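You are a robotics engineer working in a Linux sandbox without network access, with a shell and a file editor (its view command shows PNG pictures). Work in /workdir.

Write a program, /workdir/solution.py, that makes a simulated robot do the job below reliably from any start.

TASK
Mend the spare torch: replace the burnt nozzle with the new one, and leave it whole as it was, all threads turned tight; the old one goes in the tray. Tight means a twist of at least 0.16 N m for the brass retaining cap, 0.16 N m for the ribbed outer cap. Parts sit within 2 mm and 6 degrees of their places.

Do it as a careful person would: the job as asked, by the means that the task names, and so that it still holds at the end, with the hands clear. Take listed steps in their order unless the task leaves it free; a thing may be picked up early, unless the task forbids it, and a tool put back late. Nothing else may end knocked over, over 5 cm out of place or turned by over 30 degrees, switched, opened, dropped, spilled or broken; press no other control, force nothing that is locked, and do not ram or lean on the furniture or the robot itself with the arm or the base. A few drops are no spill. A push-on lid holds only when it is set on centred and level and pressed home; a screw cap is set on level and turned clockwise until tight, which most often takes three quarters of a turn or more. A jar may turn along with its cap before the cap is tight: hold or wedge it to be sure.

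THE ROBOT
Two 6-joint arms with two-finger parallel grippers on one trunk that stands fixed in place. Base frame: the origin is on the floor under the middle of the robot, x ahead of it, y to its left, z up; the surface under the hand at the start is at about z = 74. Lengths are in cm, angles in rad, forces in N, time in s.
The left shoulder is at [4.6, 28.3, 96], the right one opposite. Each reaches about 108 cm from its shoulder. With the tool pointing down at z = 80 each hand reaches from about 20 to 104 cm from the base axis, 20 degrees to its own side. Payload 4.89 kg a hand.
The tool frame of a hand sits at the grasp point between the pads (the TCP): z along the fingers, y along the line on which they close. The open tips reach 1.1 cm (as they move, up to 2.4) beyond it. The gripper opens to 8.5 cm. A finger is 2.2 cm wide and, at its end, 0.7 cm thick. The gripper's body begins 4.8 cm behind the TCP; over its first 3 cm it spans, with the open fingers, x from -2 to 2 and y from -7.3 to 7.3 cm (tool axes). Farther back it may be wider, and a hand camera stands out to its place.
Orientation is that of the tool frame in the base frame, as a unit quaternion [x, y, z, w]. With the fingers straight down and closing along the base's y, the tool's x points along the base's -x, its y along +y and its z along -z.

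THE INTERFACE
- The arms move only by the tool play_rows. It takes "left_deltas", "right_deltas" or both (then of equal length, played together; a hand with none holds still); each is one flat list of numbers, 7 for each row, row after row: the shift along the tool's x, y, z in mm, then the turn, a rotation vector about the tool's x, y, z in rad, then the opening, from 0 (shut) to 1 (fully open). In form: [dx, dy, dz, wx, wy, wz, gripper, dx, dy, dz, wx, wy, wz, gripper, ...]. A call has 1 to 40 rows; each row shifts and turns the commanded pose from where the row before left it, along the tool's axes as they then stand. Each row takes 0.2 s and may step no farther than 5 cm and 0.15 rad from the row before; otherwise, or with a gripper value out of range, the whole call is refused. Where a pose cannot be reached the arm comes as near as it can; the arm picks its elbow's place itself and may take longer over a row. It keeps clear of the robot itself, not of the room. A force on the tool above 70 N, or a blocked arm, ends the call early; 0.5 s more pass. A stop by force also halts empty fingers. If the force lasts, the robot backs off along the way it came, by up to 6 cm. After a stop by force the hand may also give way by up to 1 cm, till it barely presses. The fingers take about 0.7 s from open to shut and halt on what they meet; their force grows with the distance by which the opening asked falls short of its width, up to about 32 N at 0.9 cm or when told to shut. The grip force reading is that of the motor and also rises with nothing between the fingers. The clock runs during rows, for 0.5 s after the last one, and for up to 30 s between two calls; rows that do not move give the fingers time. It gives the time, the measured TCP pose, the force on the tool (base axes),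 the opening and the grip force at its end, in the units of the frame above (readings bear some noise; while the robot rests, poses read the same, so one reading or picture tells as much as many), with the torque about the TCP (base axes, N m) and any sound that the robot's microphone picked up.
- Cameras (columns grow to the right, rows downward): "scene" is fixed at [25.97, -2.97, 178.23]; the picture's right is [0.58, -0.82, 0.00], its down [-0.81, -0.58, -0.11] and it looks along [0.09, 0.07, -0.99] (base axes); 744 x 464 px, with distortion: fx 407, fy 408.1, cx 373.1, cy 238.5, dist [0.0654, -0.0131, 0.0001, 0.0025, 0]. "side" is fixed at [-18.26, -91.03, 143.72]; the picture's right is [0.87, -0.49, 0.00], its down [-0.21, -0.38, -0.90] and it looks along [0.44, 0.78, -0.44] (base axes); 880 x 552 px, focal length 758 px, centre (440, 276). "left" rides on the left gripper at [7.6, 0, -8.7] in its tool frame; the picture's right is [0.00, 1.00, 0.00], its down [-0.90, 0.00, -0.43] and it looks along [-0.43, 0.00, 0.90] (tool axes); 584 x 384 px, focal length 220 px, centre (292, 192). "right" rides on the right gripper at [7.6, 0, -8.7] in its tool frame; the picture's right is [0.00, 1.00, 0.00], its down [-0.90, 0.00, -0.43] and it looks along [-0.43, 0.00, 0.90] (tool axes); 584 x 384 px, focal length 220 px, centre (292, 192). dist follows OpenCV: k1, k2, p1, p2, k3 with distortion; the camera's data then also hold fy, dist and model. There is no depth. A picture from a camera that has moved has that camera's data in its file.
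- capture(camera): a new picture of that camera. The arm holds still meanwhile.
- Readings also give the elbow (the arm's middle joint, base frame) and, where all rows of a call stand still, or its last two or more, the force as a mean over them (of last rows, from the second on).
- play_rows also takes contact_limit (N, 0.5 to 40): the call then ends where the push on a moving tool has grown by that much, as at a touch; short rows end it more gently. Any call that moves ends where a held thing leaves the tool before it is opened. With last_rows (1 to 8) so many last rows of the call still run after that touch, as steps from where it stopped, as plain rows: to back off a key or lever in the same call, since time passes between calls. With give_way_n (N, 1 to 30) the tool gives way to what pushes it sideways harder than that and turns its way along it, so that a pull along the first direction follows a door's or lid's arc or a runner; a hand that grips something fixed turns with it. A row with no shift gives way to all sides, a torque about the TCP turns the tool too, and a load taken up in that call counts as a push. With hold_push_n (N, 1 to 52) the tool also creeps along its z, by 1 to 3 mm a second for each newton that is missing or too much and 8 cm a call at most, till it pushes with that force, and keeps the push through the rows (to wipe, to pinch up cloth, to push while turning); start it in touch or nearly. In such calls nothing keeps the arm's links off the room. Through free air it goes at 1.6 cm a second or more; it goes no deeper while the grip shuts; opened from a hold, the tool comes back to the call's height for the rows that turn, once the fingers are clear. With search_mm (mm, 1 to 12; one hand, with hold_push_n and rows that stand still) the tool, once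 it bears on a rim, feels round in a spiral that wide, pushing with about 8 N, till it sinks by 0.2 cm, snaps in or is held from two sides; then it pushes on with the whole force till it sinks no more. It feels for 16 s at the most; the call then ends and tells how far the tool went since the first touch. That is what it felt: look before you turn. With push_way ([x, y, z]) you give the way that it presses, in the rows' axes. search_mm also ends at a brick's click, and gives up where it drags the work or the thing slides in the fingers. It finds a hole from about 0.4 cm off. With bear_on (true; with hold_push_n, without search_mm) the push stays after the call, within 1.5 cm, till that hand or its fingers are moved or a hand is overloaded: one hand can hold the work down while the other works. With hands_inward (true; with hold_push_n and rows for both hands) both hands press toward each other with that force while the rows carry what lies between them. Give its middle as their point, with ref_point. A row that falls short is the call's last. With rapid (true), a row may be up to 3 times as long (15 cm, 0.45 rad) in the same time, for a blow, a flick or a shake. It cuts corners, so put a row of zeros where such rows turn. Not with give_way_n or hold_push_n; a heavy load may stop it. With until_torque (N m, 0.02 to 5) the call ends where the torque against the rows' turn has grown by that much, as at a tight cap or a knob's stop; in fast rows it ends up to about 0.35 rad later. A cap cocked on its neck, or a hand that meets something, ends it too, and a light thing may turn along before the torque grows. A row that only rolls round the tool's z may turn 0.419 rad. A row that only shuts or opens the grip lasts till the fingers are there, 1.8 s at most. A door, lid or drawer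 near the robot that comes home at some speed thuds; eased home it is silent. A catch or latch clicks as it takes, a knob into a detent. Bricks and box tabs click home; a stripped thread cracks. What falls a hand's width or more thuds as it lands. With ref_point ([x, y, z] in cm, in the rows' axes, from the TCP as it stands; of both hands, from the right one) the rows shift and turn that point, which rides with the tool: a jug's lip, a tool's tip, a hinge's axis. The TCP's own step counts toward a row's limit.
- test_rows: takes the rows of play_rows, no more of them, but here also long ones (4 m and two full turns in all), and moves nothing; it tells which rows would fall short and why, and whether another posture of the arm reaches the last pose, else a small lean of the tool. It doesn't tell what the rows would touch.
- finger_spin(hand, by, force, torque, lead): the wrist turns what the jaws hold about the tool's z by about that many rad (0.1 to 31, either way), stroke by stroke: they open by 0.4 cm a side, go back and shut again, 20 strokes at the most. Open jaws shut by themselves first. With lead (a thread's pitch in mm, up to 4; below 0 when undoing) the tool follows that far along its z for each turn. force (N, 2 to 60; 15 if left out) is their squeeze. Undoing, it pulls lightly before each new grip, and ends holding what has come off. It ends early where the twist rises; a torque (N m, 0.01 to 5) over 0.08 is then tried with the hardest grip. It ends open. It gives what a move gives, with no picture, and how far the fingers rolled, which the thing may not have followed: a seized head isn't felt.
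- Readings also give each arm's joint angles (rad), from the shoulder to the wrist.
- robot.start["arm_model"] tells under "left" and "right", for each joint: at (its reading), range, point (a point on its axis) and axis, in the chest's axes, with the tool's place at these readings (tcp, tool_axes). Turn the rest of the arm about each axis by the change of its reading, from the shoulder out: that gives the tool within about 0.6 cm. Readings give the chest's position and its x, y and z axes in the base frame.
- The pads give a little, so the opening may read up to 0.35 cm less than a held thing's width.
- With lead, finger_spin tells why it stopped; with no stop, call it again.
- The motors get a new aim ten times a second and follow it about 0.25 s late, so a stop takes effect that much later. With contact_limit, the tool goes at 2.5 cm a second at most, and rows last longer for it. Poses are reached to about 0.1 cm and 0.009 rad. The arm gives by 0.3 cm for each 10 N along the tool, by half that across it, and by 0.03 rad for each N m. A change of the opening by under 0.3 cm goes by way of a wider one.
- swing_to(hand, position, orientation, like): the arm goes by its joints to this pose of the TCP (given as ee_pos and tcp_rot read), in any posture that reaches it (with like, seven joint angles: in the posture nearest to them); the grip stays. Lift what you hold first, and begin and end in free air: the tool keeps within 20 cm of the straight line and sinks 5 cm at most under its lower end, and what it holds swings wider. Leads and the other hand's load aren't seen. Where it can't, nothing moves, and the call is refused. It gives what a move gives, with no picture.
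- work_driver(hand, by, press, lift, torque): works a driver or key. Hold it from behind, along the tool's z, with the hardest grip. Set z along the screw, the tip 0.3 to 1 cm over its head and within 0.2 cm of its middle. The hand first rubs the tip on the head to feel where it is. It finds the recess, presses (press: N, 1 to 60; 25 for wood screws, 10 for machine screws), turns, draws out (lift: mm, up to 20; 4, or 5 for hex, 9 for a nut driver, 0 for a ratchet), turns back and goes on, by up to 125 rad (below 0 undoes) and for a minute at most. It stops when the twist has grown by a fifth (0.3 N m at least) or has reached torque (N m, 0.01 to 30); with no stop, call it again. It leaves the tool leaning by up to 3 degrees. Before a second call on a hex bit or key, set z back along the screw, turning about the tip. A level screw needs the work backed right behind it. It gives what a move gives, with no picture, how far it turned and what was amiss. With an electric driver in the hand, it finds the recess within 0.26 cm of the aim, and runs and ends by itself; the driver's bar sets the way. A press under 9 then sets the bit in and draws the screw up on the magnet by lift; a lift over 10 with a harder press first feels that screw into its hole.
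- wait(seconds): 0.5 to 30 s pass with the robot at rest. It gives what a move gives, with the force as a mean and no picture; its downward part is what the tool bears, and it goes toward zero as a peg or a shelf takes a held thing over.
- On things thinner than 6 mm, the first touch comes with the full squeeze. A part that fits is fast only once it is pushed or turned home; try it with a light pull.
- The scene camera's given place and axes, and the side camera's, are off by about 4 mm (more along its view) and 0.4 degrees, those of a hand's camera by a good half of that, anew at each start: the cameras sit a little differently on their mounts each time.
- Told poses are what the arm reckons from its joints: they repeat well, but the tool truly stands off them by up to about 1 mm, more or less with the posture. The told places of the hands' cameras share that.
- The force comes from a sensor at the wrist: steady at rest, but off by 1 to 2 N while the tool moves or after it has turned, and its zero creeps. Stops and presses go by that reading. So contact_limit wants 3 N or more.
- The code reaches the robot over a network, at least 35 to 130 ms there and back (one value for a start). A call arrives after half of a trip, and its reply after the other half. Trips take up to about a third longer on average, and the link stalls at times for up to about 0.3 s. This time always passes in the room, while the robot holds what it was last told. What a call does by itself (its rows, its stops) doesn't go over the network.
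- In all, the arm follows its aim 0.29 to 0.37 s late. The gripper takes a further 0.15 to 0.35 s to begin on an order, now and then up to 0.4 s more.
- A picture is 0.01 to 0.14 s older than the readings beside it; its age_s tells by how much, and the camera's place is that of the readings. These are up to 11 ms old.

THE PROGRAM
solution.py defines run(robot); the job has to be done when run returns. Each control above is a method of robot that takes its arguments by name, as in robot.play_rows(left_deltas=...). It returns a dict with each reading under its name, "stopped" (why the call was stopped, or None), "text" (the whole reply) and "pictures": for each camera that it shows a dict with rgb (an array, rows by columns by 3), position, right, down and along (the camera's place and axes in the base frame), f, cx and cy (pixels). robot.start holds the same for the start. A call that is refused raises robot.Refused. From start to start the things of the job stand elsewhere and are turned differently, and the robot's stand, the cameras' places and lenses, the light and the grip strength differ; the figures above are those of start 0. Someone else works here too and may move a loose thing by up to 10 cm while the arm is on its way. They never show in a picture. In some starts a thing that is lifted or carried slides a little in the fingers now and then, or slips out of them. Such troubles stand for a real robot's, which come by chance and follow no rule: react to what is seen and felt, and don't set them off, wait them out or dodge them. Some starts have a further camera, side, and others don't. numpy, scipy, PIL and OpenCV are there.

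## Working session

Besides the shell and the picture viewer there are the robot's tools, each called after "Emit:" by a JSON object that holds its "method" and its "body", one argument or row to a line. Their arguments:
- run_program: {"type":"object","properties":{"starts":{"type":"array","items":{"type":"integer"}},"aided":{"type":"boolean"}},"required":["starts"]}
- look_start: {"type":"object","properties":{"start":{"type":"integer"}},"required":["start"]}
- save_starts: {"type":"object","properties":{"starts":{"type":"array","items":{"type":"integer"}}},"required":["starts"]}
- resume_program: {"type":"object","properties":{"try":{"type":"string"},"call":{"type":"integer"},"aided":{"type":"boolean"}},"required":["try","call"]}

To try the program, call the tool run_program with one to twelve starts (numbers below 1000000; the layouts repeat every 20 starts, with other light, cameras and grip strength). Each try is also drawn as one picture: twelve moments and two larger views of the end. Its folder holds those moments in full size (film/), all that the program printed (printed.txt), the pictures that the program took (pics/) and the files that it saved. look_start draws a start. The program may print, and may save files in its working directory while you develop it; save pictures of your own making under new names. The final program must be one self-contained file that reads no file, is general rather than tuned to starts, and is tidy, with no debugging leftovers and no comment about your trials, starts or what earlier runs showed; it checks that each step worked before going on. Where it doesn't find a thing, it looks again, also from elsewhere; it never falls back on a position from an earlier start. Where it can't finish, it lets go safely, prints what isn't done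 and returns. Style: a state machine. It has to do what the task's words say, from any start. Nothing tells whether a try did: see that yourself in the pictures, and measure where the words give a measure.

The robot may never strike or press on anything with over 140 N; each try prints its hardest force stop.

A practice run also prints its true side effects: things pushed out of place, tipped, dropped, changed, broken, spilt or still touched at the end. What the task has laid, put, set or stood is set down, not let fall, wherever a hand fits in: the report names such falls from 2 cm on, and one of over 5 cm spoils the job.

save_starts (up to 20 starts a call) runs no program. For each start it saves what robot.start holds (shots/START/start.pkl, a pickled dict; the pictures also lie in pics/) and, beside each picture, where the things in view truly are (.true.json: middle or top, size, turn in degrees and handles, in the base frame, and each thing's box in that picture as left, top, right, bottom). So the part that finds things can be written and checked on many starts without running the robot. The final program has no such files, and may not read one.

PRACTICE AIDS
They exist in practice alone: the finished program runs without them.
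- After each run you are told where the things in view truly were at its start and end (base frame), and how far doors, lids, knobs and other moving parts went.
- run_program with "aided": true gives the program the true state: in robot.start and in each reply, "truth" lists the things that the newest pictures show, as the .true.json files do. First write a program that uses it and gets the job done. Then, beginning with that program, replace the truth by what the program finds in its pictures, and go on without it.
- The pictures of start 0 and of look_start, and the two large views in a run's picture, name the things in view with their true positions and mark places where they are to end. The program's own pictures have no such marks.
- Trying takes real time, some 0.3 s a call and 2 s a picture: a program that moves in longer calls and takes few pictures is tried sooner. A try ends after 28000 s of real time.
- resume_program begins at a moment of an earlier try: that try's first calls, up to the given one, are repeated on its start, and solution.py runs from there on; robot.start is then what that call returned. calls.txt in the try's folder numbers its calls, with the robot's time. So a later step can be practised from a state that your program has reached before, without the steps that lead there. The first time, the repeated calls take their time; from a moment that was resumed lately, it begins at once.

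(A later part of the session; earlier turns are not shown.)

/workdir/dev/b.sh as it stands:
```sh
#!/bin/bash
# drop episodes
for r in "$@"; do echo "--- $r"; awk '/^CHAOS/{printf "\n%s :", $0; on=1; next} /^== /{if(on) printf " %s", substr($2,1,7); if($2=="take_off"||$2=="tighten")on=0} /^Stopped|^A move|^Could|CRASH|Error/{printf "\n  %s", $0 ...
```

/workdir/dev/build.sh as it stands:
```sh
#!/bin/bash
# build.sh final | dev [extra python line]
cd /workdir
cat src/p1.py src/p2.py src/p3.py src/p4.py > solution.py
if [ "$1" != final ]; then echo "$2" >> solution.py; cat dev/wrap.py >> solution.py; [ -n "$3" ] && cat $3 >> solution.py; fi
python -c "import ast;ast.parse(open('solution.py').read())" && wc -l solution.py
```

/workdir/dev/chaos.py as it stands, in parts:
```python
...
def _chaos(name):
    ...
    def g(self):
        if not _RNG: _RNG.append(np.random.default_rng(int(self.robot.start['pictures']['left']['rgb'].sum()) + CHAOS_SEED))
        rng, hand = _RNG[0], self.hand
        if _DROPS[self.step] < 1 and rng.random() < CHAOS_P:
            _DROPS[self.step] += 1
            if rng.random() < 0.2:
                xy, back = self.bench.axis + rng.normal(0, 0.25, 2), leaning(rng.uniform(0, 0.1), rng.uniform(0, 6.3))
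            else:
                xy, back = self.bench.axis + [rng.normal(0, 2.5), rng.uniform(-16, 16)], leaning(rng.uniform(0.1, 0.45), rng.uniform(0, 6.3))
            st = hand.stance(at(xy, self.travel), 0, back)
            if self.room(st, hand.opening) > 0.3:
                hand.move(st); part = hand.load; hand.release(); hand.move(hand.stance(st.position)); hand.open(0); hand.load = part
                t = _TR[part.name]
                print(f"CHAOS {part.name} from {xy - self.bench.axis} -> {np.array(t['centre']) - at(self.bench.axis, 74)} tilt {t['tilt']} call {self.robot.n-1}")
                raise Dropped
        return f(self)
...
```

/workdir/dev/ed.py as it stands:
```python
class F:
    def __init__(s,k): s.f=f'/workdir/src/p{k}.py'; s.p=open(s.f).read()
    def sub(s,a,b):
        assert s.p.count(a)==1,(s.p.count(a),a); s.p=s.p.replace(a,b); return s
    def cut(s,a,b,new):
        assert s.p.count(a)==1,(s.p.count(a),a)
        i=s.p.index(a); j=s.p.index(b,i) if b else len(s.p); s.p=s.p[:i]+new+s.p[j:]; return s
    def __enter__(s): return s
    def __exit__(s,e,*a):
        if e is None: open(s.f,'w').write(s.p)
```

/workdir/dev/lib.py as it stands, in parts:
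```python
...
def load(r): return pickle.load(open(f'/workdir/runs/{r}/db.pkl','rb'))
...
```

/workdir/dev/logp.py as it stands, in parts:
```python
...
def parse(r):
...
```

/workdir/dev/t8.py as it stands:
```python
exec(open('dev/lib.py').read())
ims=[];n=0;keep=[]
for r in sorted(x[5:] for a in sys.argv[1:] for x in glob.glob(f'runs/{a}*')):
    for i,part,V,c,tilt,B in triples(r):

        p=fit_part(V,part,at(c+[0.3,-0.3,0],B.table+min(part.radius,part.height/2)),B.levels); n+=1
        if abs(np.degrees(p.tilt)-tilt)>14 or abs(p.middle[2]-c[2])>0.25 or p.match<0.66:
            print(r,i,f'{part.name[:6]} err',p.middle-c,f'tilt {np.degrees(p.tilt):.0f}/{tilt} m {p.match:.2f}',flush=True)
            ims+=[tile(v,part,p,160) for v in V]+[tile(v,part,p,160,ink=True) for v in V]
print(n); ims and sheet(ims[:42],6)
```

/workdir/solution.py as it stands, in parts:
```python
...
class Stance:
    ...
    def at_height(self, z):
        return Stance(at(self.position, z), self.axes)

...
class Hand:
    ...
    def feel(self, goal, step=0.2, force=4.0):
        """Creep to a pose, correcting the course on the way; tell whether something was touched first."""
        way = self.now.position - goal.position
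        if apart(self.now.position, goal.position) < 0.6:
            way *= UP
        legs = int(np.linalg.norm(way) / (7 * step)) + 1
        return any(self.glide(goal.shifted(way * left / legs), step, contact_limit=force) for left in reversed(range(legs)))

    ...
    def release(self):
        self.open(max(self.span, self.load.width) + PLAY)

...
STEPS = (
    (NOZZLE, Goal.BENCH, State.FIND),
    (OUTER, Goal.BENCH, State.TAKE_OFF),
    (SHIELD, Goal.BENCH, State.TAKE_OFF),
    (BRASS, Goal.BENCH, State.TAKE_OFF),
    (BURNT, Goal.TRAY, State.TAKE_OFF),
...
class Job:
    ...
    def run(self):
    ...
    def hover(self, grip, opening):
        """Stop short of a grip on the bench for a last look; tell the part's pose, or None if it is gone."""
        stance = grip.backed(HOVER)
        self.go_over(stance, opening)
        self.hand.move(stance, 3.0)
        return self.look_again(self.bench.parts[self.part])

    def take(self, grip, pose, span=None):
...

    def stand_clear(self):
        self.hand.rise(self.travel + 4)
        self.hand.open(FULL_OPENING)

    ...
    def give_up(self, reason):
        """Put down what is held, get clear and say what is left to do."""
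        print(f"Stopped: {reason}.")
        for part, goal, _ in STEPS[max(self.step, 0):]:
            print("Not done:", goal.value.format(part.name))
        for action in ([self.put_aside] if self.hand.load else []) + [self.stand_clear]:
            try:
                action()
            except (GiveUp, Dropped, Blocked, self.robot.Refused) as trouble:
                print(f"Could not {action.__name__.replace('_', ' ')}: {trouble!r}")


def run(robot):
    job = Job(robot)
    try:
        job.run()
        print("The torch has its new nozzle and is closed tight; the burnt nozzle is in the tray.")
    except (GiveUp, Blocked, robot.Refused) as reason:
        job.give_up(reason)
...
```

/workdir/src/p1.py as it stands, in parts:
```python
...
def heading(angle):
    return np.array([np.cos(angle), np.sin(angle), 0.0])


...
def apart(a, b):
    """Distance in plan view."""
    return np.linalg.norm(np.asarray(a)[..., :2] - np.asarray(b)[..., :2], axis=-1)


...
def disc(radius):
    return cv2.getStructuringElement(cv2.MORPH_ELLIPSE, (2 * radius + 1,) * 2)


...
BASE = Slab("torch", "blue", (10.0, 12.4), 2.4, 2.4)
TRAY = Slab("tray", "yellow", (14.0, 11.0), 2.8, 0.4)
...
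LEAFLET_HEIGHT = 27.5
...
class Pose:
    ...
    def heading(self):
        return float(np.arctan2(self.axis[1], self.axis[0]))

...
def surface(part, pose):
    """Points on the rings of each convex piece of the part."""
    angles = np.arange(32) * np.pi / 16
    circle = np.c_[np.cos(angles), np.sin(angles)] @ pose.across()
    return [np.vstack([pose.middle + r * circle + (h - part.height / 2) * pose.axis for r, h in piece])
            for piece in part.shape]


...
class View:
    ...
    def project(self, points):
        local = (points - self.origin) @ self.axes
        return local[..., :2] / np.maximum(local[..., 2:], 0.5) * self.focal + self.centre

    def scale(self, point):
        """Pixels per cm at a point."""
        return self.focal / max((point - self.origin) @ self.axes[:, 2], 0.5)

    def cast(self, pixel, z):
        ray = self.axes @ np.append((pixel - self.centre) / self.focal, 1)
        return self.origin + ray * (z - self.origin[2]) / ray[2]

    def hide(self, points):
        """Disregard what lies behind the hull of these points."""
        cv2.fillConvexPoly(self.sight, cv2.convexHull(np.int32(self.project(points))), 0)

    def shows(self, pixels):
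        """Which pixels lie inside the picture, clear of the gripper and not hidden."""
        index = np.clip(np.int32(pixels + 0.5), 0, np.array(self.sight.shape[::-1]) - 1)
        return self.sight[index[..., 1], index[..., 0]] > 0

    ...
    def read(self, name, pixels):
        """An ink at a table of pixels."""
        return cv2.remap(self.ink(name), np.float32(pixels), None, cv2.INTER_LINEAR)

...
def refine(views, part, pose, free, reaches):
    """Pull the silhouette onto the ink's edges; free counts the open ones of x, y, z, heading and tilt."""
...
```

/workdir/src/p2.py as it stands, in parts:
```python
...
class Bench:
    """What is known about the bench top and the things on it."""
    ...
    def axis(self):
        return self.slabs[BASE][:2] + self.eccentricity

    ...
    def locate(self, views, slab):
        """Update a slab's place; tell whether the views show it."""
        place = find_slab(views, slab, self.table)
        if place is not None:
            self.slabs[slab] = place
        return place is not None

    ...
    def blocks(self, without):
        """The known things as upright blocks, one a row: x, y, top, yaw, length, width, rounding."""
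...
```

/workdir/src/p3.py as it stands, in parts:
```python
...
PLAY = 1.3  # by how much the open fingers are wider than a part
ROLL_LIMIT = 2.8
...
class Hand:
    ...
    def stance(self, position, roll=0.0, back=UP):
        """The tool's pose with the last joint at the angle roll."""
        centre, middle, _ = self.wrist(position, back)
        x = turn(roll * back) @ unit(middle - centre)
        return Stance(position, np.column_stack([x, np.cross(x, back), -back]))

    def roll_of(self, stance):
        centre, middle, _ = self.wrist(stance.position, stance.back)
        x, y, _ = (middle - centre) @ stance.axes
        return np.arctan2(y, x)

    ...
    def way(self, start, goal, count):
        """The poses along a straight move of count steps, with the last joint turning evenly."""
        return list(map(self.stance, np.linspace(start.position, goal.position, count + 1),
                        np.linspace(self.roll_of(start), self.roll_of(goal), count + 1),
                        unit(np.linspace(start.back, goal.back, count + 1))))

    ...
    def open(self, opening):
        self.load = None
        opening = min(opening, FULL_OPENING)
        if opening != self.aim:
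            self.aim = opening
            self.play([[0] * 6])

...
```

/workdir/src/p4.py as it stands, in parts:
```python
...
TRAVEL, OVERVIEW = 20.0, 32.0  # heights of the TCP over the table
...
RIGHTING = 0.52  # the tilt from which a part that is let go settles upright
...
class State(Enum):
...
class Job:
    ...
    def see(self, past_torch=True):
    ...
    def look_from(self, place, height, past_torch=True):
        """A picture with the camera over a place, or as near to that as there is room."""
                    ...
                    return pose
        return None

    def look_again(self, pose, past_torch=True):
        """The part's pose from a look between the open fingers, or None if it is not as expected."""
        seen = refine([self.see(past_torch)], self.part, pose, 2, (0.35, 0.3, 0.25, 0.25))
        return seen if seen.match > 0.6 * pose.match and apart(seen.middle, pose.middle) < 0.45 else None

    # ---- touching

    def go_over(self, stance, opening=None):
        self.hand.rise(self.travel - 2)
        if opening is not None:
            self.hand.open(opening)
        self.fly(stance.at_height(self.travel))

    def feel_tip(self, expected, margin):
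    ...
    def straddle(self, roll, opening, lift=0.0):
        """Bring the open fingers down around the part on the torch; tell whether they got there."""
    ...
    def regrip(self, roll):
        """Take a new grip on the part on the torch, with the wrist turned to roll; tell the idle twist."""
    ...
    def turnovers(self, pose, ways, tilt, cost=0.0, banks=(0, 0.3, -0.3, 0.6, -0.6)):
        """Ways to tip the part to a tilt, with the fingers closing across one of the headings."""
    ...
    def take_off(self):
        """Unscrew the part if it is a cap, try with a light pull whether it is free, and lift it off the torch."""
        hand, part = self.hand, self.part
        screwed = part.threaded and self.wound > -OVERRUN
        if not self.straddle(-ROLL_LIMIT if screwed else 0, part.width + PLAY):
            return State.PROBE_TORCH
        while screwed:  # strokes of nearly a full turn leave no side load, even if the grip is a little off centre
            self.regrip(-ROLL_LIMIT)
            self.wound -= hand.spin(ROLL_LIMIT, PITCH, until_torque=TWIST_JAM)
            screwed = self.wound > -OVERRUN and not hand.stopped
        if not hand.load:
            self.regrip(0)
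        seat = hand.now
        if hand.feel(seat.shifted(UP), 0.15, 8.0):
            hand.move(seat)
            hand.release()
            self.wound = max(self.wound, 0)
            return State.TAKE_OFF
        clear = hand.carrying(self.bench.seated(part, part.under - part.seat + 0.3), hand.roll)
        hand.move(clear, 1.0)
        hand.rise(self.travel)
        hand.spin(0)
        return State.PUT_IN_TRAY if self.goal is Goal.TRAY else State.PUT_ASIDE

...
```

View /workdir/pics/m1.png

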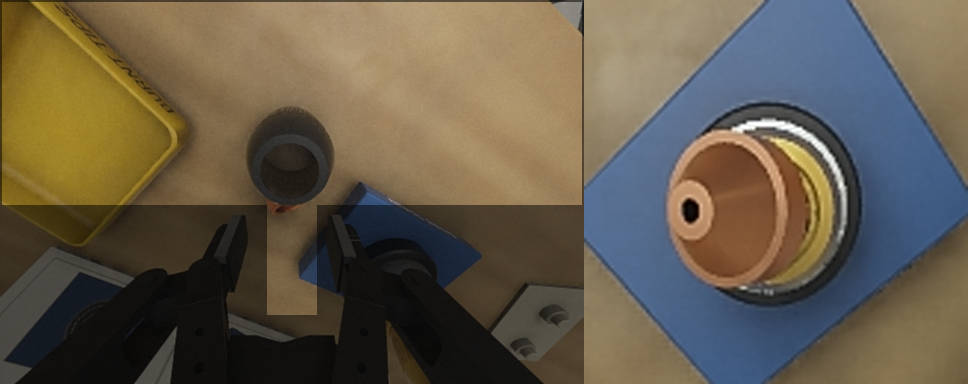

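```bash
cd /workdir && python - <<'E'
exec(open('dev/ed.py').read())
with F(4) as f:
    f.cut("    def look_again(","    # ---- touching",'''    def look_again(self, pose, past_torch=True):
        """The part's pose from a look between the open fingers, or None if it is seen not to be as expected."""
        view = self.see(past_torch)
        for other, place in self.bench.parts.items():
            if other is not self.part and view.scale(place.middle) > view.scale(pose.middle):
                view.hide(np.vstack(surface(other, place)))
        if not view.shows(view.project(pose.middle)):
            return pose
        seen = refine([view], self.part, pose, 2, (0.35, 0.3, 0.25, 0.25))
        return seen if seen.match > 0.6 * pose.match and apart(seen.middle, pose.middle) < 0.45 else None

''')
    f.sub('''        if not self.straddle(-ROLL_LIMIT if screwed else 0, part.width + PLAY):''','''        side = (0, 1.6, 0.8, -0.8)[(self.visits[State.TAKE_OFF] - 1) % 4]  # each new attempt grips from another side
        if not self.straddle(-ROLL_LIMIT if screwed else side, part.width + PLAY):''')
    f.sub("            self.regrip(0)\n","            self.regrip(side)\n")
E
for s in 021_start209 020_start115; do grep -n "find_slab torch n=1\|^== " runs/$s/printed.txt | grep -B3 -m1 "n=1.* \(0\.0[3-9]\|3\.[12][6-9]\|3\.2\)" | sed 's/ \+/ /g' | cut -c1-100; done; python - <<'E'
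import pickle
for s in ('021_start209','020_start115'):
    D=pickle.load(open(f'/workdir/runs/{s}/db.pkl','rb')); last=None
    for i,d in enumerate(D):
        t=d['truth']['spare torch head']; y=[v for k,v in t.items() if 'yaw' in k or 'turn' in k]
        if y!=last: print(s,i,d['tag'],y,D[i-1]['tag']); last=y
E
```

```text
336:== take_off [brass retaining cap] t=420.3 call 277
340: find_slab torch n=1 [42.95 -4.98 76.41 0. ] 1.0
353:== take_off [brass retaining cap] t=446.8 call 292
357: find_slab torch n=1 [42.85 -4.87 76.41 0.06] 0.97
765:== take_off [ribbed outer cap] t=953.1 call 597
769: find_slab torch n=1 [43.14 5.09 76.35 0. ] 0.99
782:== take_off [ribbed outer cap] t=975.5 call 612
786: find_slab torch n=1 [43.24 5.09 76.35 0.05] 0.98
021_start209 0 survey  [-90.0] find burnt nozzle
021_start209 53 take_off brass retaining cap [-86.0] take_off brass retaining cap
020_start115 0 survey  [-90.0] find burnt nozzle
020_start115 101 take_off ribbed outer cap [-88.0] take_off ribbed outer cap
```

```bash
cd /workdir && sed -n '343,375p' runs/021_start209/printed.txt | grep -v " pic \|find_slab" | sed 's/ \+/ /g; s/ b\[[^]]*\]//; s/ t[0-9.]* n/ n/; s/inhand[^]]*\]//' | cut -c1-180; sed -n '775,781p' runs/020_start115/printed.txt | grep -v " pic \|find_slab" | sed 's/ \+/ /g; s/ b\[[^]]*\]//; s/ t[0-9.]* n/ n/; s/inhand[^]]*\]//' | cut -c1-180
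```

```text
 .283 n7 p[42.92 -5.03 93.98] q7 -2.80 op 5.36 F[-4.6 0.1 3.4] Mz 0.03 part [43. -5. 84.6] t0 
 .284 n2 p[42.87 -4.97 90.35] q7 -2.80 op 5.36 F[-4.2 0.2 4.2] Mz 0.05 part [43. -5. 84.6] t0 
 .285 n7 {'con': 6.0} p[43. -4.97 87.64] q7 -2.80 op 5.36 F[-0.1 0.3 -0.3] Mz 0.0 part [43. -5. 84.6] t0 
 .286 n7 {'con': 6.0} p[42.98 -5.04 84.88] q7 -2.81 op 5.36 F[-0.3 -0.1 -0.1] Mz -0.01 part [43. -5. 84.6] t0 
 .287 n1 {'con': 8.0} p[42.9 -4.95 84.9 ] q7 -2.80 op 5.36 F[ 0.2 -0.2 0.1] Mz 0.0 part [43. -5. 84.6] t0 
 .288 n1 p[42.85 -4.98 84.9 ] q7 -2.80 op 3.96 F[ 0.6 -0.1 0. ] Mz 0.0 part [43. -5. 84.6] t0 
 .289 n14 {'unt': 0.7} p[42.93 -5.01 85.01] q7 2.80 op 3.93 F[ 6.6 0. -5.3] Mz -0.15 part [42.9 -4.9 84.6] t0  
 .290 n7 {'con': 8.0} p[42.92 -5.01 85.02] q7 2.80 op 3.93 F[-0.1 0. 0.4] Mz 0.0 part [42.9 -4.9 84.6] t0  STOP row 4 (left hand): the force on the tool changed by as much as w [('
 .291 n2 p[42.93 -5.01 85.01] q7 2.80 op 3.93 F[ 0.4 -0.2 0.2] Mz -0.01 part [42.9 -4.9 84.5] t0  
 .292 n1 p[42.93 -5.01 85.01] q7 2.80 op 5.4 F[0.3 0. 0.4] Mz 0.0 part [42.9 -4.9 84.5] t0 
== take_off [brass retaining cap] t=446.8 call 292
 .293 n4 p[42.9 -4.98 92.04] q7 2.80 op 5.4 F[-0.1 0. -0.1] Mz -0.03 part [42.9 -4.9 84.5] t0 
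 .294 n24 p[48.87 -9.79 94.01] q7 0.00 op 5.4 F[-4. 0.4 3.5] Mz 0.04 part [42.9 -4.9 84.5] t0 
 .296 n3 p[42.8 -4.83 94.03] q7 -0.01 op 5.4 F[-3.5 -0.3 3.9] Mz 0.03 part [42.9 -4.9 84.5] t0 
 .297 n7 p[42.8 -4.84 94.02] q7 -2.80 op 5.4 F[-5.8 0.2 5.3] Mz 0.05 part [42.9 -4.9 84.5] t0 
 .298 n2 p[42.82 -4.82 90.34] q7 -2.80 op 5.4 F[-6.1 -0.1 6. ] Mz 0.06 part [42.9 -4.9 84.5] t0 
 .299 n7 {'con': 6.0} p[42.79 -4.86 87.62] q7 -2.80 op 5.4 F[0.1 0.2 0. ] Mz 0.0 part [42.9 -4.9 84.5] t0 
 .300 n7 {'con': 6.0} p[42.89 -4.93 84.92] q7 -2.80 op 5.4 F[0.2 0. 0.3] Mz -0.01 part [42.9 -4.9 84.5] t0 
 .301 n1 {'con': 8.0} p[42.82 -4.86 84.91] q7 -2.81 op 5.4 F[ 0. 0.1 -0.3] Mz 0.0 part [42.9 -4.9 84.5] t0 
 .302 n1 p[42.81 -4.87 84.9 ] q7 -2.81 op 3.93 F[-0.2 0.4 -0.2] Mz 0.0 part [42.9 -4.9 84.6] t0 
 .303 n14 {'unt': 0.7} p[42.87 -4.87 85. ] q7 2.80 op 3.87 F[ 6.4 -0.4 -7.1] Mz -0.08 part [42.9 -4.9 84.6] t0  
 .304 n7 {'con': 8.0} p[42.86 -4.88 85.95] q7 2.80 op 3.87 F[ 0.3 0. -1.8] Mz -0.03 part [42.9 -4.9 85.6] t0  
 .305 n6 p[42.74 -4.86 90.32] q7 2.80 op 3.87 F[ 0.1 0. -1.7] Mz -0.01 part [42.8 -4.8 90. ] t0  
 .306 n3 p[42.76 -4.84 94.01] q7 2.80 op 3.87 F[ 0. -0.1 -1.4] Mz -0.02 part [42.8 -4.8 93.7] t0  
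 .307 n7 p[42.78 -4.85 94.02] q7 0.00 op 3.87 F[-3.7 0.1 2. ] Mz 0.04 part [42.8 -4.8 93.7] t0  
== put_aside [brass retaining cap] t=478.4 call 307
 .309 n5 p[32.76 5.59 93.94] q7 -0.00 op 3.87 F[-3.6 -0.4 2.1] Mz 0.06 part [32.8 5.6 93.6] t0  
 is_bare [32.8 5.6 0. ] True
 .311 n6 p[32.76 5.63 80.18] q7 -0.00 op 3.87 F[-3.9 0.1 2.7] Mz 0.06 part [32.8 5.7 79.8] t0  
 .312 n7 {'con': 4.0} p[32.85 5.54 77.32] q7 -0.00 op 3.87 F[ 0.1 0.1 -1.4] Mz 0.0 part [32.9 5.6 77. ] t0  
 .606 n6 {'con': 6.0} p[43.16 5.11 87.14] q7 -2.81 op 6.5 F[ 0. 0.3 -0.1] Mz -0.01 part [43. 5. 84.3] t0 
 .607 n6 {'con': 6.0} p[43.11 5.13 84.63] q7 -2.80 op 6.5 F[ 0.3 -0.2 0.3] Mz -0.01 part [43. 5. 84.3] t0 
 .608 n1 p[43.08 4.99 84.67] q7 -2.80 op 5.21 F[ 0.5 -3.6 -0.3] Mz 0.02 part [43. 5. 84.3] t0 
 .609 n14 {'unt': 0.7} p[43.09 5.04 84.65] q7 -2.40 op 5.13 F[ 2.3 -1.4 -0.2] Mz 0.01 part [43.1 5. 84.3] t0  STOP row 3 (left hand): the torque grew by the amount asked; the comm 
 .610 n7 {'con': 8.0} p[43.08 5.04 84.65] q7 -2.43 op 5.13 F[-0.2 -0.3 0.6] Mz -0.01 part [43.1 5. 84.3] t0  STOP row 4 (left hand): the force on the tool changed by as much as w [
 .611 n2 p[43.08 5.04 84.65] q7 -2.40 op 5.13 F[ 3. -0.3 0.2] Mz -0.05 part [43.1 5. 84.3] t0  
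 .612 n1 p[43.01 5.05 84.64] q7 -2.40 op 6.57 F[0. 0.3 0. ] Mz -0.01 part [43.1 5. 84.3] t0 
```

```bash
cd /workdir && python - <<'E'
exec(open('dev/ed.py').read())
with F(4) as f:
    f.sub('''        return self.look_again(self.bench.parts[self.part])
''','''        pose = self.look_again(self.bench.parts[self.part])
        if pose is None:
            self.tried.append(grip)
        return pose
''')
    f.sub('''    def stand_clear(self):''','''    def let_go(self):
        """Lower the held part straight down until it rests on something."""
        self.hand.feel(self.hand.now.at_height(self.bench.table), 0.4)
        self.hand.release()

    def stand_clear(self):''')
    f.cut("        for part, goal, _ in STEPS[max(self.step, 0):]:","\n\ndef run(robot)",'''        for part, goal, _ in STEPS[max(self.step, 0):-1] or STEPS[self.step:]:
            print("Not done:", goal.value.format(part.name))
        for action in (self.put_aside, self.let_go, self.stand_clear):
            try:
                if self.hand.load or action == self.stand_clear:
                    action()
            except (GiveUp, Dropped, Blocked, self.robot.Refused) as trouble:
                print(f"Could not {action.__name__.replace('_', ' ')}: {trouble!r}")
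''')
E
dev/build.sh final; awk 'length>120{print FILENAME": "FNR": "length}' src/p*.py | tr '\n' ' '; python -m pyflakes solution.py 2>&1 | head; python - <<'E'
import ast,re
src=open('/workdir/solution.py').read(); T=ast.parse(src)
for fn in ast.walk(T):
    if isinstance(fn,ast.FunctionDef):
        st={n.id for n in ast.walk(fn) if isinstance(n,ast.Name) and isinstance(n.ctx,ast.Store)}|{a.arg for a in fn.args.args}
        ld={n.id for n in ast.walk(fn) if isinstance(n,ast.Name) and isinstance(n.ctx,ast.Load)}
        if st-ld-{'_'}: print(fn.name,st-ld-{'_'})
names=set(re.findall(r'def (\w+)|self\.(\w+)|\b([A-Z_]{3,})\b',src))
print([n for t in names for n in t if n and len(re.findall(r'\b'+n+r'\b',src))<2 and n.upper() not in src])
E
awk 'length>120' src/p*.py
```

```text
1437 solution.py
src/p1.py: 234: 121 src/p1.py: 394: 122 src/p2.py: 44: 122 src/p2.py: 83: 125 src/p2.py: 105: 123 src/p2.py: 126: 124 src/p3.py: 41: 121 src/p3.py: 107: 122 src/p3.py: 173: 124 src/p4.py: 116: 126 src/p4.py: 163: 123 src/p4.py: 174: 128 src/p4.py: 330: 123 src/p4.py: 339: 121 
python3.13: No module named pyflakes
['cast']
                ink = np.maximum(ink, np.minimum(cv2.morphologyEx(ink, cv2.MORPH_CLOSE, disc(15)), 1 - self.ink("wood")))
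            fall = sum(view.read(part.ink, line - d * normals[:, None]) - view.read(part.ink, line + d * normals[:, None])
        return np.array([at(self.axis, self.table + h) + r * heading(k * np.pi / 8) for r, h in rings for k in range(16)])
                blocks.append((*place[:3] + heading(yaw) * (TRAY.size[k % 2] / 2 - 0.15), yaw, 0, TRAY.size[1 - k % 2], 0.2))
        strange = np.max([look_up(self.open_air, centres), before_front, heights - LEAFLET_HEIGHT], 0) - 1.25 * radii + 0.8
        score = np.max([cv2.GaussianBlur(ink, (0, 0), blur) - cv2.GaussianBlur(ink, (0, 0), 3 * blur) for ink in layers], 0)
        return np.linalg.norm(self.position - other.position) < distance and np.abs(self.axes - other.axes).max() < angle
                   ARM_LENGTH - np.linalg.norm(forearm - self.pivot), 10 * (ROLL_LIMIT + 0.1 - abs(self.roll_of(stance))))
        return any(self.glide(goal.shifted(way * left / legs), step, contact_limit=force) for left in reversed(range(legs)))
            turnings = [hand.stance(np.minimum(end.position, (lane, np.inf, np.inf)), hand.roll_of(end)) for end in routes[0]]
            if not self.bench.locate([self.look_from(before, TRAVEL + (3 if attempt > 2 else 0), slab is not BASE)], slab):
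        views = [self.look_from(guess - back * outward + side * aside, TRAVEL - 2) for back, side in ((10, 0), (1, 9), (1, -9))]
                    merit += max((way.merit for way in self.turnovers(end, [end.heading], RIGHTING, banks=[0])), default=0)
        aims = ((ways, 0, 0), (ways, 0.35, 0.25), (ways, RIGHTING, 0.7), (ways, part.lies, 3), (any_way, pose.tilt, 3.7))
```

```bash
cd /workdir && python - <<'E'
exec(open('dev/ed.py').read())
with F(1) as f:
    f.cut("    def cast(self","    def hide(self","")
    f.sub('''                ink = np.maximum(ink, np.minimum(cv2.morphologyEx(ink, cv2.MORPH_CLOSE, disc(15)), 1 - self.ink("wood")))
''','''                filled = cv2.morphologyEx(ink, cv2.MORPH_CLOSE, disc(15))
                ink = np.maximum(ink, np.minimum(filled, 1 - self.ink("wood")))
''')
    f.sub('''            fall = sum(view.read(part.ink, line - d * normals[:, None]) - view.read(part.ink, line + d * normals[:, None])
                       for d in (0.8, 1.8)) / 2
''','''            fall = sum(np.sign(d) / 2 * view.read(part.ink, line - d * normals[:, None])
                       for d in (-1.8, -0.8, 0.8, 1.8))
''')
with F(2) as f:
    f.sub("r * heading(k * np.pi / 8) for r, h in rings for k in range(16)])","r * heading(k * np.pi / 8)\n                         for r, h in rings for k in range(16)])")
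    f.sub('''                blocks.append((*place[:3] + heading(yaw) * (TRAY.size[k % 2] / 2 - 0.15), yaw, 0, TRAY.size[1 - k % 2], 0.2))
''','''                wall = place[:3] + heading(yaw) * (TRAY.size[k % 2] / 2 - 0.15)
                blocks.append((*wall, yaw, 0, TRAY.size[1 - k % 2], 0.2))
''')
    f.sub("heights - LEAFLET_HEIGHT], 0) - 1.25 * radii + 0.8\n        return min(known.min(), strange.min(),","heights - LEAFLET_HEIGHT], 0)\n        return min(known.min(), (strange - 1.25 * radii + 0.8).min(),")
    f.sub("3 * blur) for ink in layers], 0)","3 * blur)\n                        for ink in layers], 0)")
with F(3) as f:
    f.sub('''        return np.linalg.norm(self.position - other.position) < distance and np.abs(self.axes - other.axes).max() < angle
''','''        return (np.linalg.norm(self.position - other.position) < distance
                and np.abs(self.axes - other.axes).max() < angle)
''')
    f.sub("forearm - self.pivot), 10 *","forearm - self.pivot),\n                   10 *")
    f.sub("contact_limit=force) for left in","contact_limit=force)\n                   for left in")
with F(4) as f:
    f.sub('''            turnings = [hand.stance(np.minimum(end.position, (lane, np.inf, np.inf)), hand.roll_of(end)) for end in routes[0]]
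''','''            bounds = (lane, np.inf, np.inf)
            turnings = [hand.stance(np.minimum(end.position, bounds), hand.roll_of(end)) for end in routes[0]]
''')
    f.sub('''            if not self.bench.locate([self.look_from(before, TRAVEL + (3 if attempt > 2 else 0), slab is not BASE)], slab):
''','''            view = self.look_from(before, TRAVEL + (3 if attempt > 2 else 0), past_torch=slab is not BASE)
            if not self.bench.locate([view], slab):
''')
    f.sub("TRAVEL - 2) for back, side in","TRAVEL - 2)\n                 for back, side in")
    f.sub('''                    merit += max((way.merit for way in self.turnovers(end, [end.heading], RIGHTING, banks=[0])), default=0)
''','''                    sequels = self.turnovers(end, [end.heading], RIGHTING, banks=[0])
                    merit += max((sequel.merit for sequel in sequels), default=0)
''')
    f.sub("(ways, RIGHTING, 0.7), (ways, part.lies, 3),","(ways, RIGHTING, 0.7),\n                (ways, part.lies, 3),")
E
cp dev/chaos.py dev/chaos2.py; cat >> dev/chaos2.py <<'E'
_spots = Bench.spots
Bench.spots = lambda s, p, sh: iter(()) if s.axis[1] > 7 else _spots(s, p, sh)
E
sed -i 's/rng.random() < CHAOS_P:/self.bench.axis[1] < 7 and rng.random() < CHAOS_P:/' dev/chaos2.py; dev/build.sh dev "CHAOS_P=0.45; CHAOS_SEED=2" dev/chaos2.py; python dev/t8.py 021
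```

```text
1551 solution.py
124
```

Emit:
{"method": "run_program", "body": {
  "starts": [201,204,212],
  "aided": true
}}

```text
start 201: the program ran to its end; ended at 929 s after 632 calls; force stops 0; side effects: none; picture: runs/022_start201/film.png
truly, at the start (base frame, cm): new nozzle middle [42.2, 13.1, 75.0], turned -146.0 degrees; torch shield middle [43.0, 0.0, 86.9], turned -90.0 degrees; ribbed outer cap middle [43.0, 0.0, 83.9], turned -90.0 degrees; tip tray top [45.5, -26.3, 74.4], turned -109.0 degrees; torch leaflet middle [67.9, -6.5, 87.3], turned -92.0 degrees; red guide post middle [73.6, -48.8, 78.3], turned -90.0 degrees; blue heel post middle [62.8, -48.8, 76.7], turned -90.0 degrees; black rest button middle [57.4, -48.8, 76.3], turned -90.0 degrees; nozzle peg board middle [43.0, 23.0, 75.0], turned -67.0 degrees; tray middle [45.5, -26.3, 75.4], turned -109.0 degrees; blue heel post middle [68.2, -54.2, 76.7], turned -90.0 degrees; black rest button middle [62.8, -54.2, 76.3], turned -90.0 degrees; brass locating pin middle [57.4, -54.2, 77.0], turned -90.0 degrees; spare torch head middle [43.0, 0.0, 79.6], turned -90.0 degrees; post rack middle [65.5, -54.2, 74.9], turned -90.0 degrees; red guide post middle [73.6, -59.6, 78.3], turned -90.0 degrees
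truly, at the end (base frame, cm): new nozzle middle [43.0, 0.1, 85.8], turned 108.0 degrees; torch shield middle [43.0, 0.0, 86.9], turned 70.0 degrees; ribbed outer cap middle [43.0, 0.0, 83.9], turned -44.0 degrees; burnt nozzle middle [45.6, -26.4, 76.0], turned -138.0 degrees; tip tray top [45.5, -26.3, 74.4], turned -109.0 degrees; tray middle [45.5, -26.3, 75.4], turned -109.0 degrees; black rest button middle [57.4, -48.8, 76.3], turned -90.0 degrees; brass locating pin middle [57.4, -54.2, 77.0], turned -90.0 degrees; blue heel post middle [62.8, -48.8, 76.7], turned -90.0 degrees; black rest button middle [62.8, -54.2, 76.3], turned -90.0 degrees; black rest button middle [57.4, -59.6, 76.3], turned -90.0 degrees; post rack middle [65.5, -54.2, 74.9], turned -90.0 degrees; brass locating pin middle [62.8, -59.6, 77.0], turned -90.0 degrees; blue heel post middle [68.2, -54.2, 76.7], turned -90.0 degrees; red guide post middle [73.6, -48.8, 78.3], turned -90.0 degrees; blue heel post middle [68.2, -59.6, 76.7], turned -90.0 degrees

start 204: the program ran to its end; ended at 1093 s after 741 calls; force stops 0; side effects: none; picture: runs/022_start204/film.png
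truly, at the start (base frame, cm): new nozzle middle [41.3, 11.0, 76.1], turned 148.0 degrees; torch shield middle [48.0, -10.0, 86.9], turned -90.0 degrees; ribbed outer cap middle [48.0, -10.0, 83.9], turned -90.0 degrees; tip tray top [42.1, -28.6, 74.4], turned -65.0 degrees; tray middle [42.1, -28.6, 75.4], turned -65.0 degrees; black rest button middle [62.4, -58.8, 76.3], turned -90.0 degrees; blue heel post middle [67.8, -58.8, 76.7], turned -90.0 degrees; torch leaflet middle [71.8, -11.4, 87.3], turned -74.0 degrees; brass locating pin middle [62.4, -64.2, 77.0], turned -90.0 degrees; nozzle peg board middle [42.3, 11.3, 75.0], turned -86.0 degrees; black rest button middle [67.8, -64.2, 76.3], turned -90.0 degrees; red guide post middle [78.6, -58.8, 78.3], turned -90.0 degrees; spare torch head middle [48.0, -10.0, 79.6], turned -90.0 degrees; blue heel post middle [73.2, -64.2, 76.7], turned -90.0 degrees; post rack middle [70.5, -64.2, 74.9], turned -90.0 degrees; black rest button middle [62.4, -69.6, 76.3], turned -90.0 degrees
truly, at the end (base frame, cm): new nozzle middle [48.0, -10.0, 85.8], turned 95.0 degrees; torch shield middle [48.0, -10.0, 86.9], turned -84.0 degrees; ribbed outer cap middle [48.0, -10.0, 83.9], turned -42.0 degrees; burnt nozzle middle [42.2, -28.5, 76.0], turned -103.0 degrees; tip tray top [42.1, -28.6, 74.4], turned -65.0 degrees; tray middle [42.1, -28.6, 75.4], turned -65.0 degrees; black rest button middle [62.4, -58.8, 76.3], turned -90.0 degrees; spare torch head middle [48.0, -10.0, 79.6], turned -90.0 degrees; brass locating pin middle [62.4, -64.2, 77.0], turned -90.0 degrees; blue heel post middle [67.8, -58.8, 76.7], turned -90.0 degrees; black rest button middle [67.8, -64.2, 76.3], turned -90.0 degrees;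 black rest button middle [62.4, -69.6, 76.3], turned -90.0 degrees

start 212: the program ran to its end; ended at 131 s after 85 calls; force stops 0; side effects: none; picture: runs/022_start212/film.png
truly, at the start (base frame, cm): new nozzle middle [52.2, 18.3, 75.6], turned -54.0 degrees; torch shield middle [43.0, 10.0, 86.9], turned -90.0 degrees; ribbed outer cap middle [43.0, 10.0, 83.9], turned -90.0 degrees; tip tray top [41.7, -14.1, 74.4], turned -63.0 degrees; tray middle [41.7, -14.1, 75.4], turned -63.0 degrees; black rest button middle [57.4, -38.8, 76.3], turned -90.0 degrees; nozzle peg board middle [46.1, 33.3, 75.0], turned -112.0 degrees; blue heel post middle [62.8, -38.8, 76.7], turned -90.0 degrees; brass locating pin middle [57.4, -44.2, 77.0], turned -90.0 degrees; torch leaflet middle [71.5, 6.6, 87.3], turned -84.0 degrees; red guide post middle [73.6, -38.8, 78.3], turned -90.0 degrees; black rest button middle [62.8, -44.2, 76.3], turned -90.0 degrees
truly, at the end (base frame, cm): new nozzle middle [52.2, 18.3, 75.6], turned -54.0 degrees; torch shield middle [43.0, 10.0, 86.9], turned -90.0 degrees; ribbed outer cap middle [43.0, 10.0, 84.3], turned -45.0 degrees; burnt nozzle middle [43.0, 10.0, 85.8], turned -90.0 degrees; tip tray top [41.7, -14.1, 74.4], turned -63.0 degrees; spare torch head middle [43.0, 10.0, 79.6], turned -90.0 degrees; torch leaflet middle [71.5, 6.6, 87.3], turned -84.0 degrees; nozzle peg board middle [46.1, 33.3, 75.0], turned -112.0 degrees; tray middle [41.7, -14.1, 75.4], turned -63.0 degrees
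```

```bash
cd /workdir && dev/b.sh 022_start{201,204} | cut -c1-170; grep "^Stopped\|^Not done\|^Could" runs/022_start212/printed.txt | cut -c1-100; dev/build.sh final; grep -n -i "chaos\|pickle\|open(\"\|truth" solution.py
```

```text
--- 022_start201
shield from [-1.6 -15.8] -> [-1.3 -17.1 1.1] tilt 0 call 135 : find take_of
burnt from [-0.4 0.1] -> [0.1 -0. 11.8] tilt 0 call 204 : probe_t take_of
 SLIP burnt: probe_t take_of
new from [-2.2 -11.6] -> [0.5 -11.0 1.] tilt 110 call 328 : find stand_u find pick_up put_on settle find pick_up put_on tighten
shield from [2.6 0.5] -> [13.9 -5.8 1.1] tilt 180 call 472 : find stand_u find stand_u find pick_up put_on settle find pick_up put_on tighten
--- 022_start204
 SLIP new: find stand_u find take_of
 SLIP shield: find find stand_u find stand_u find stand_u find take_of
brass from [-0.1 -0.0] -> [-0.0 0.0 10.6] tilt 0 call 303 : probe_t take_of
new from [2.8 -1.5] -> [15.1 -5.5 1.] tilt 110 call 405 : find stand_u find pick_up find find pick_up put_on settle find pick_up put_on tighten
shield from [0.0 -0.1] -> [-0.8 -0.5 13.] tilt 31 call 587 : probe_t take_of
Stopped: there is no free place on the bench.
Not done: stand the ribbed outer cap on the bench
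Not done: stand the torch shield on the bench
Not done: stand the brass retaining cap on the bench
Not done: leave the burnt nozzle in the tray
Not done: fit the new nozzle to the torch
Not done: fit the brass retaining cap to the torch
Not done: fit the torch shield to the torch
Not done: fit the ribbed outer cap to the torch
Could not put aside: GiveUp('there is no free place on the bench')
1445 solution.py
```

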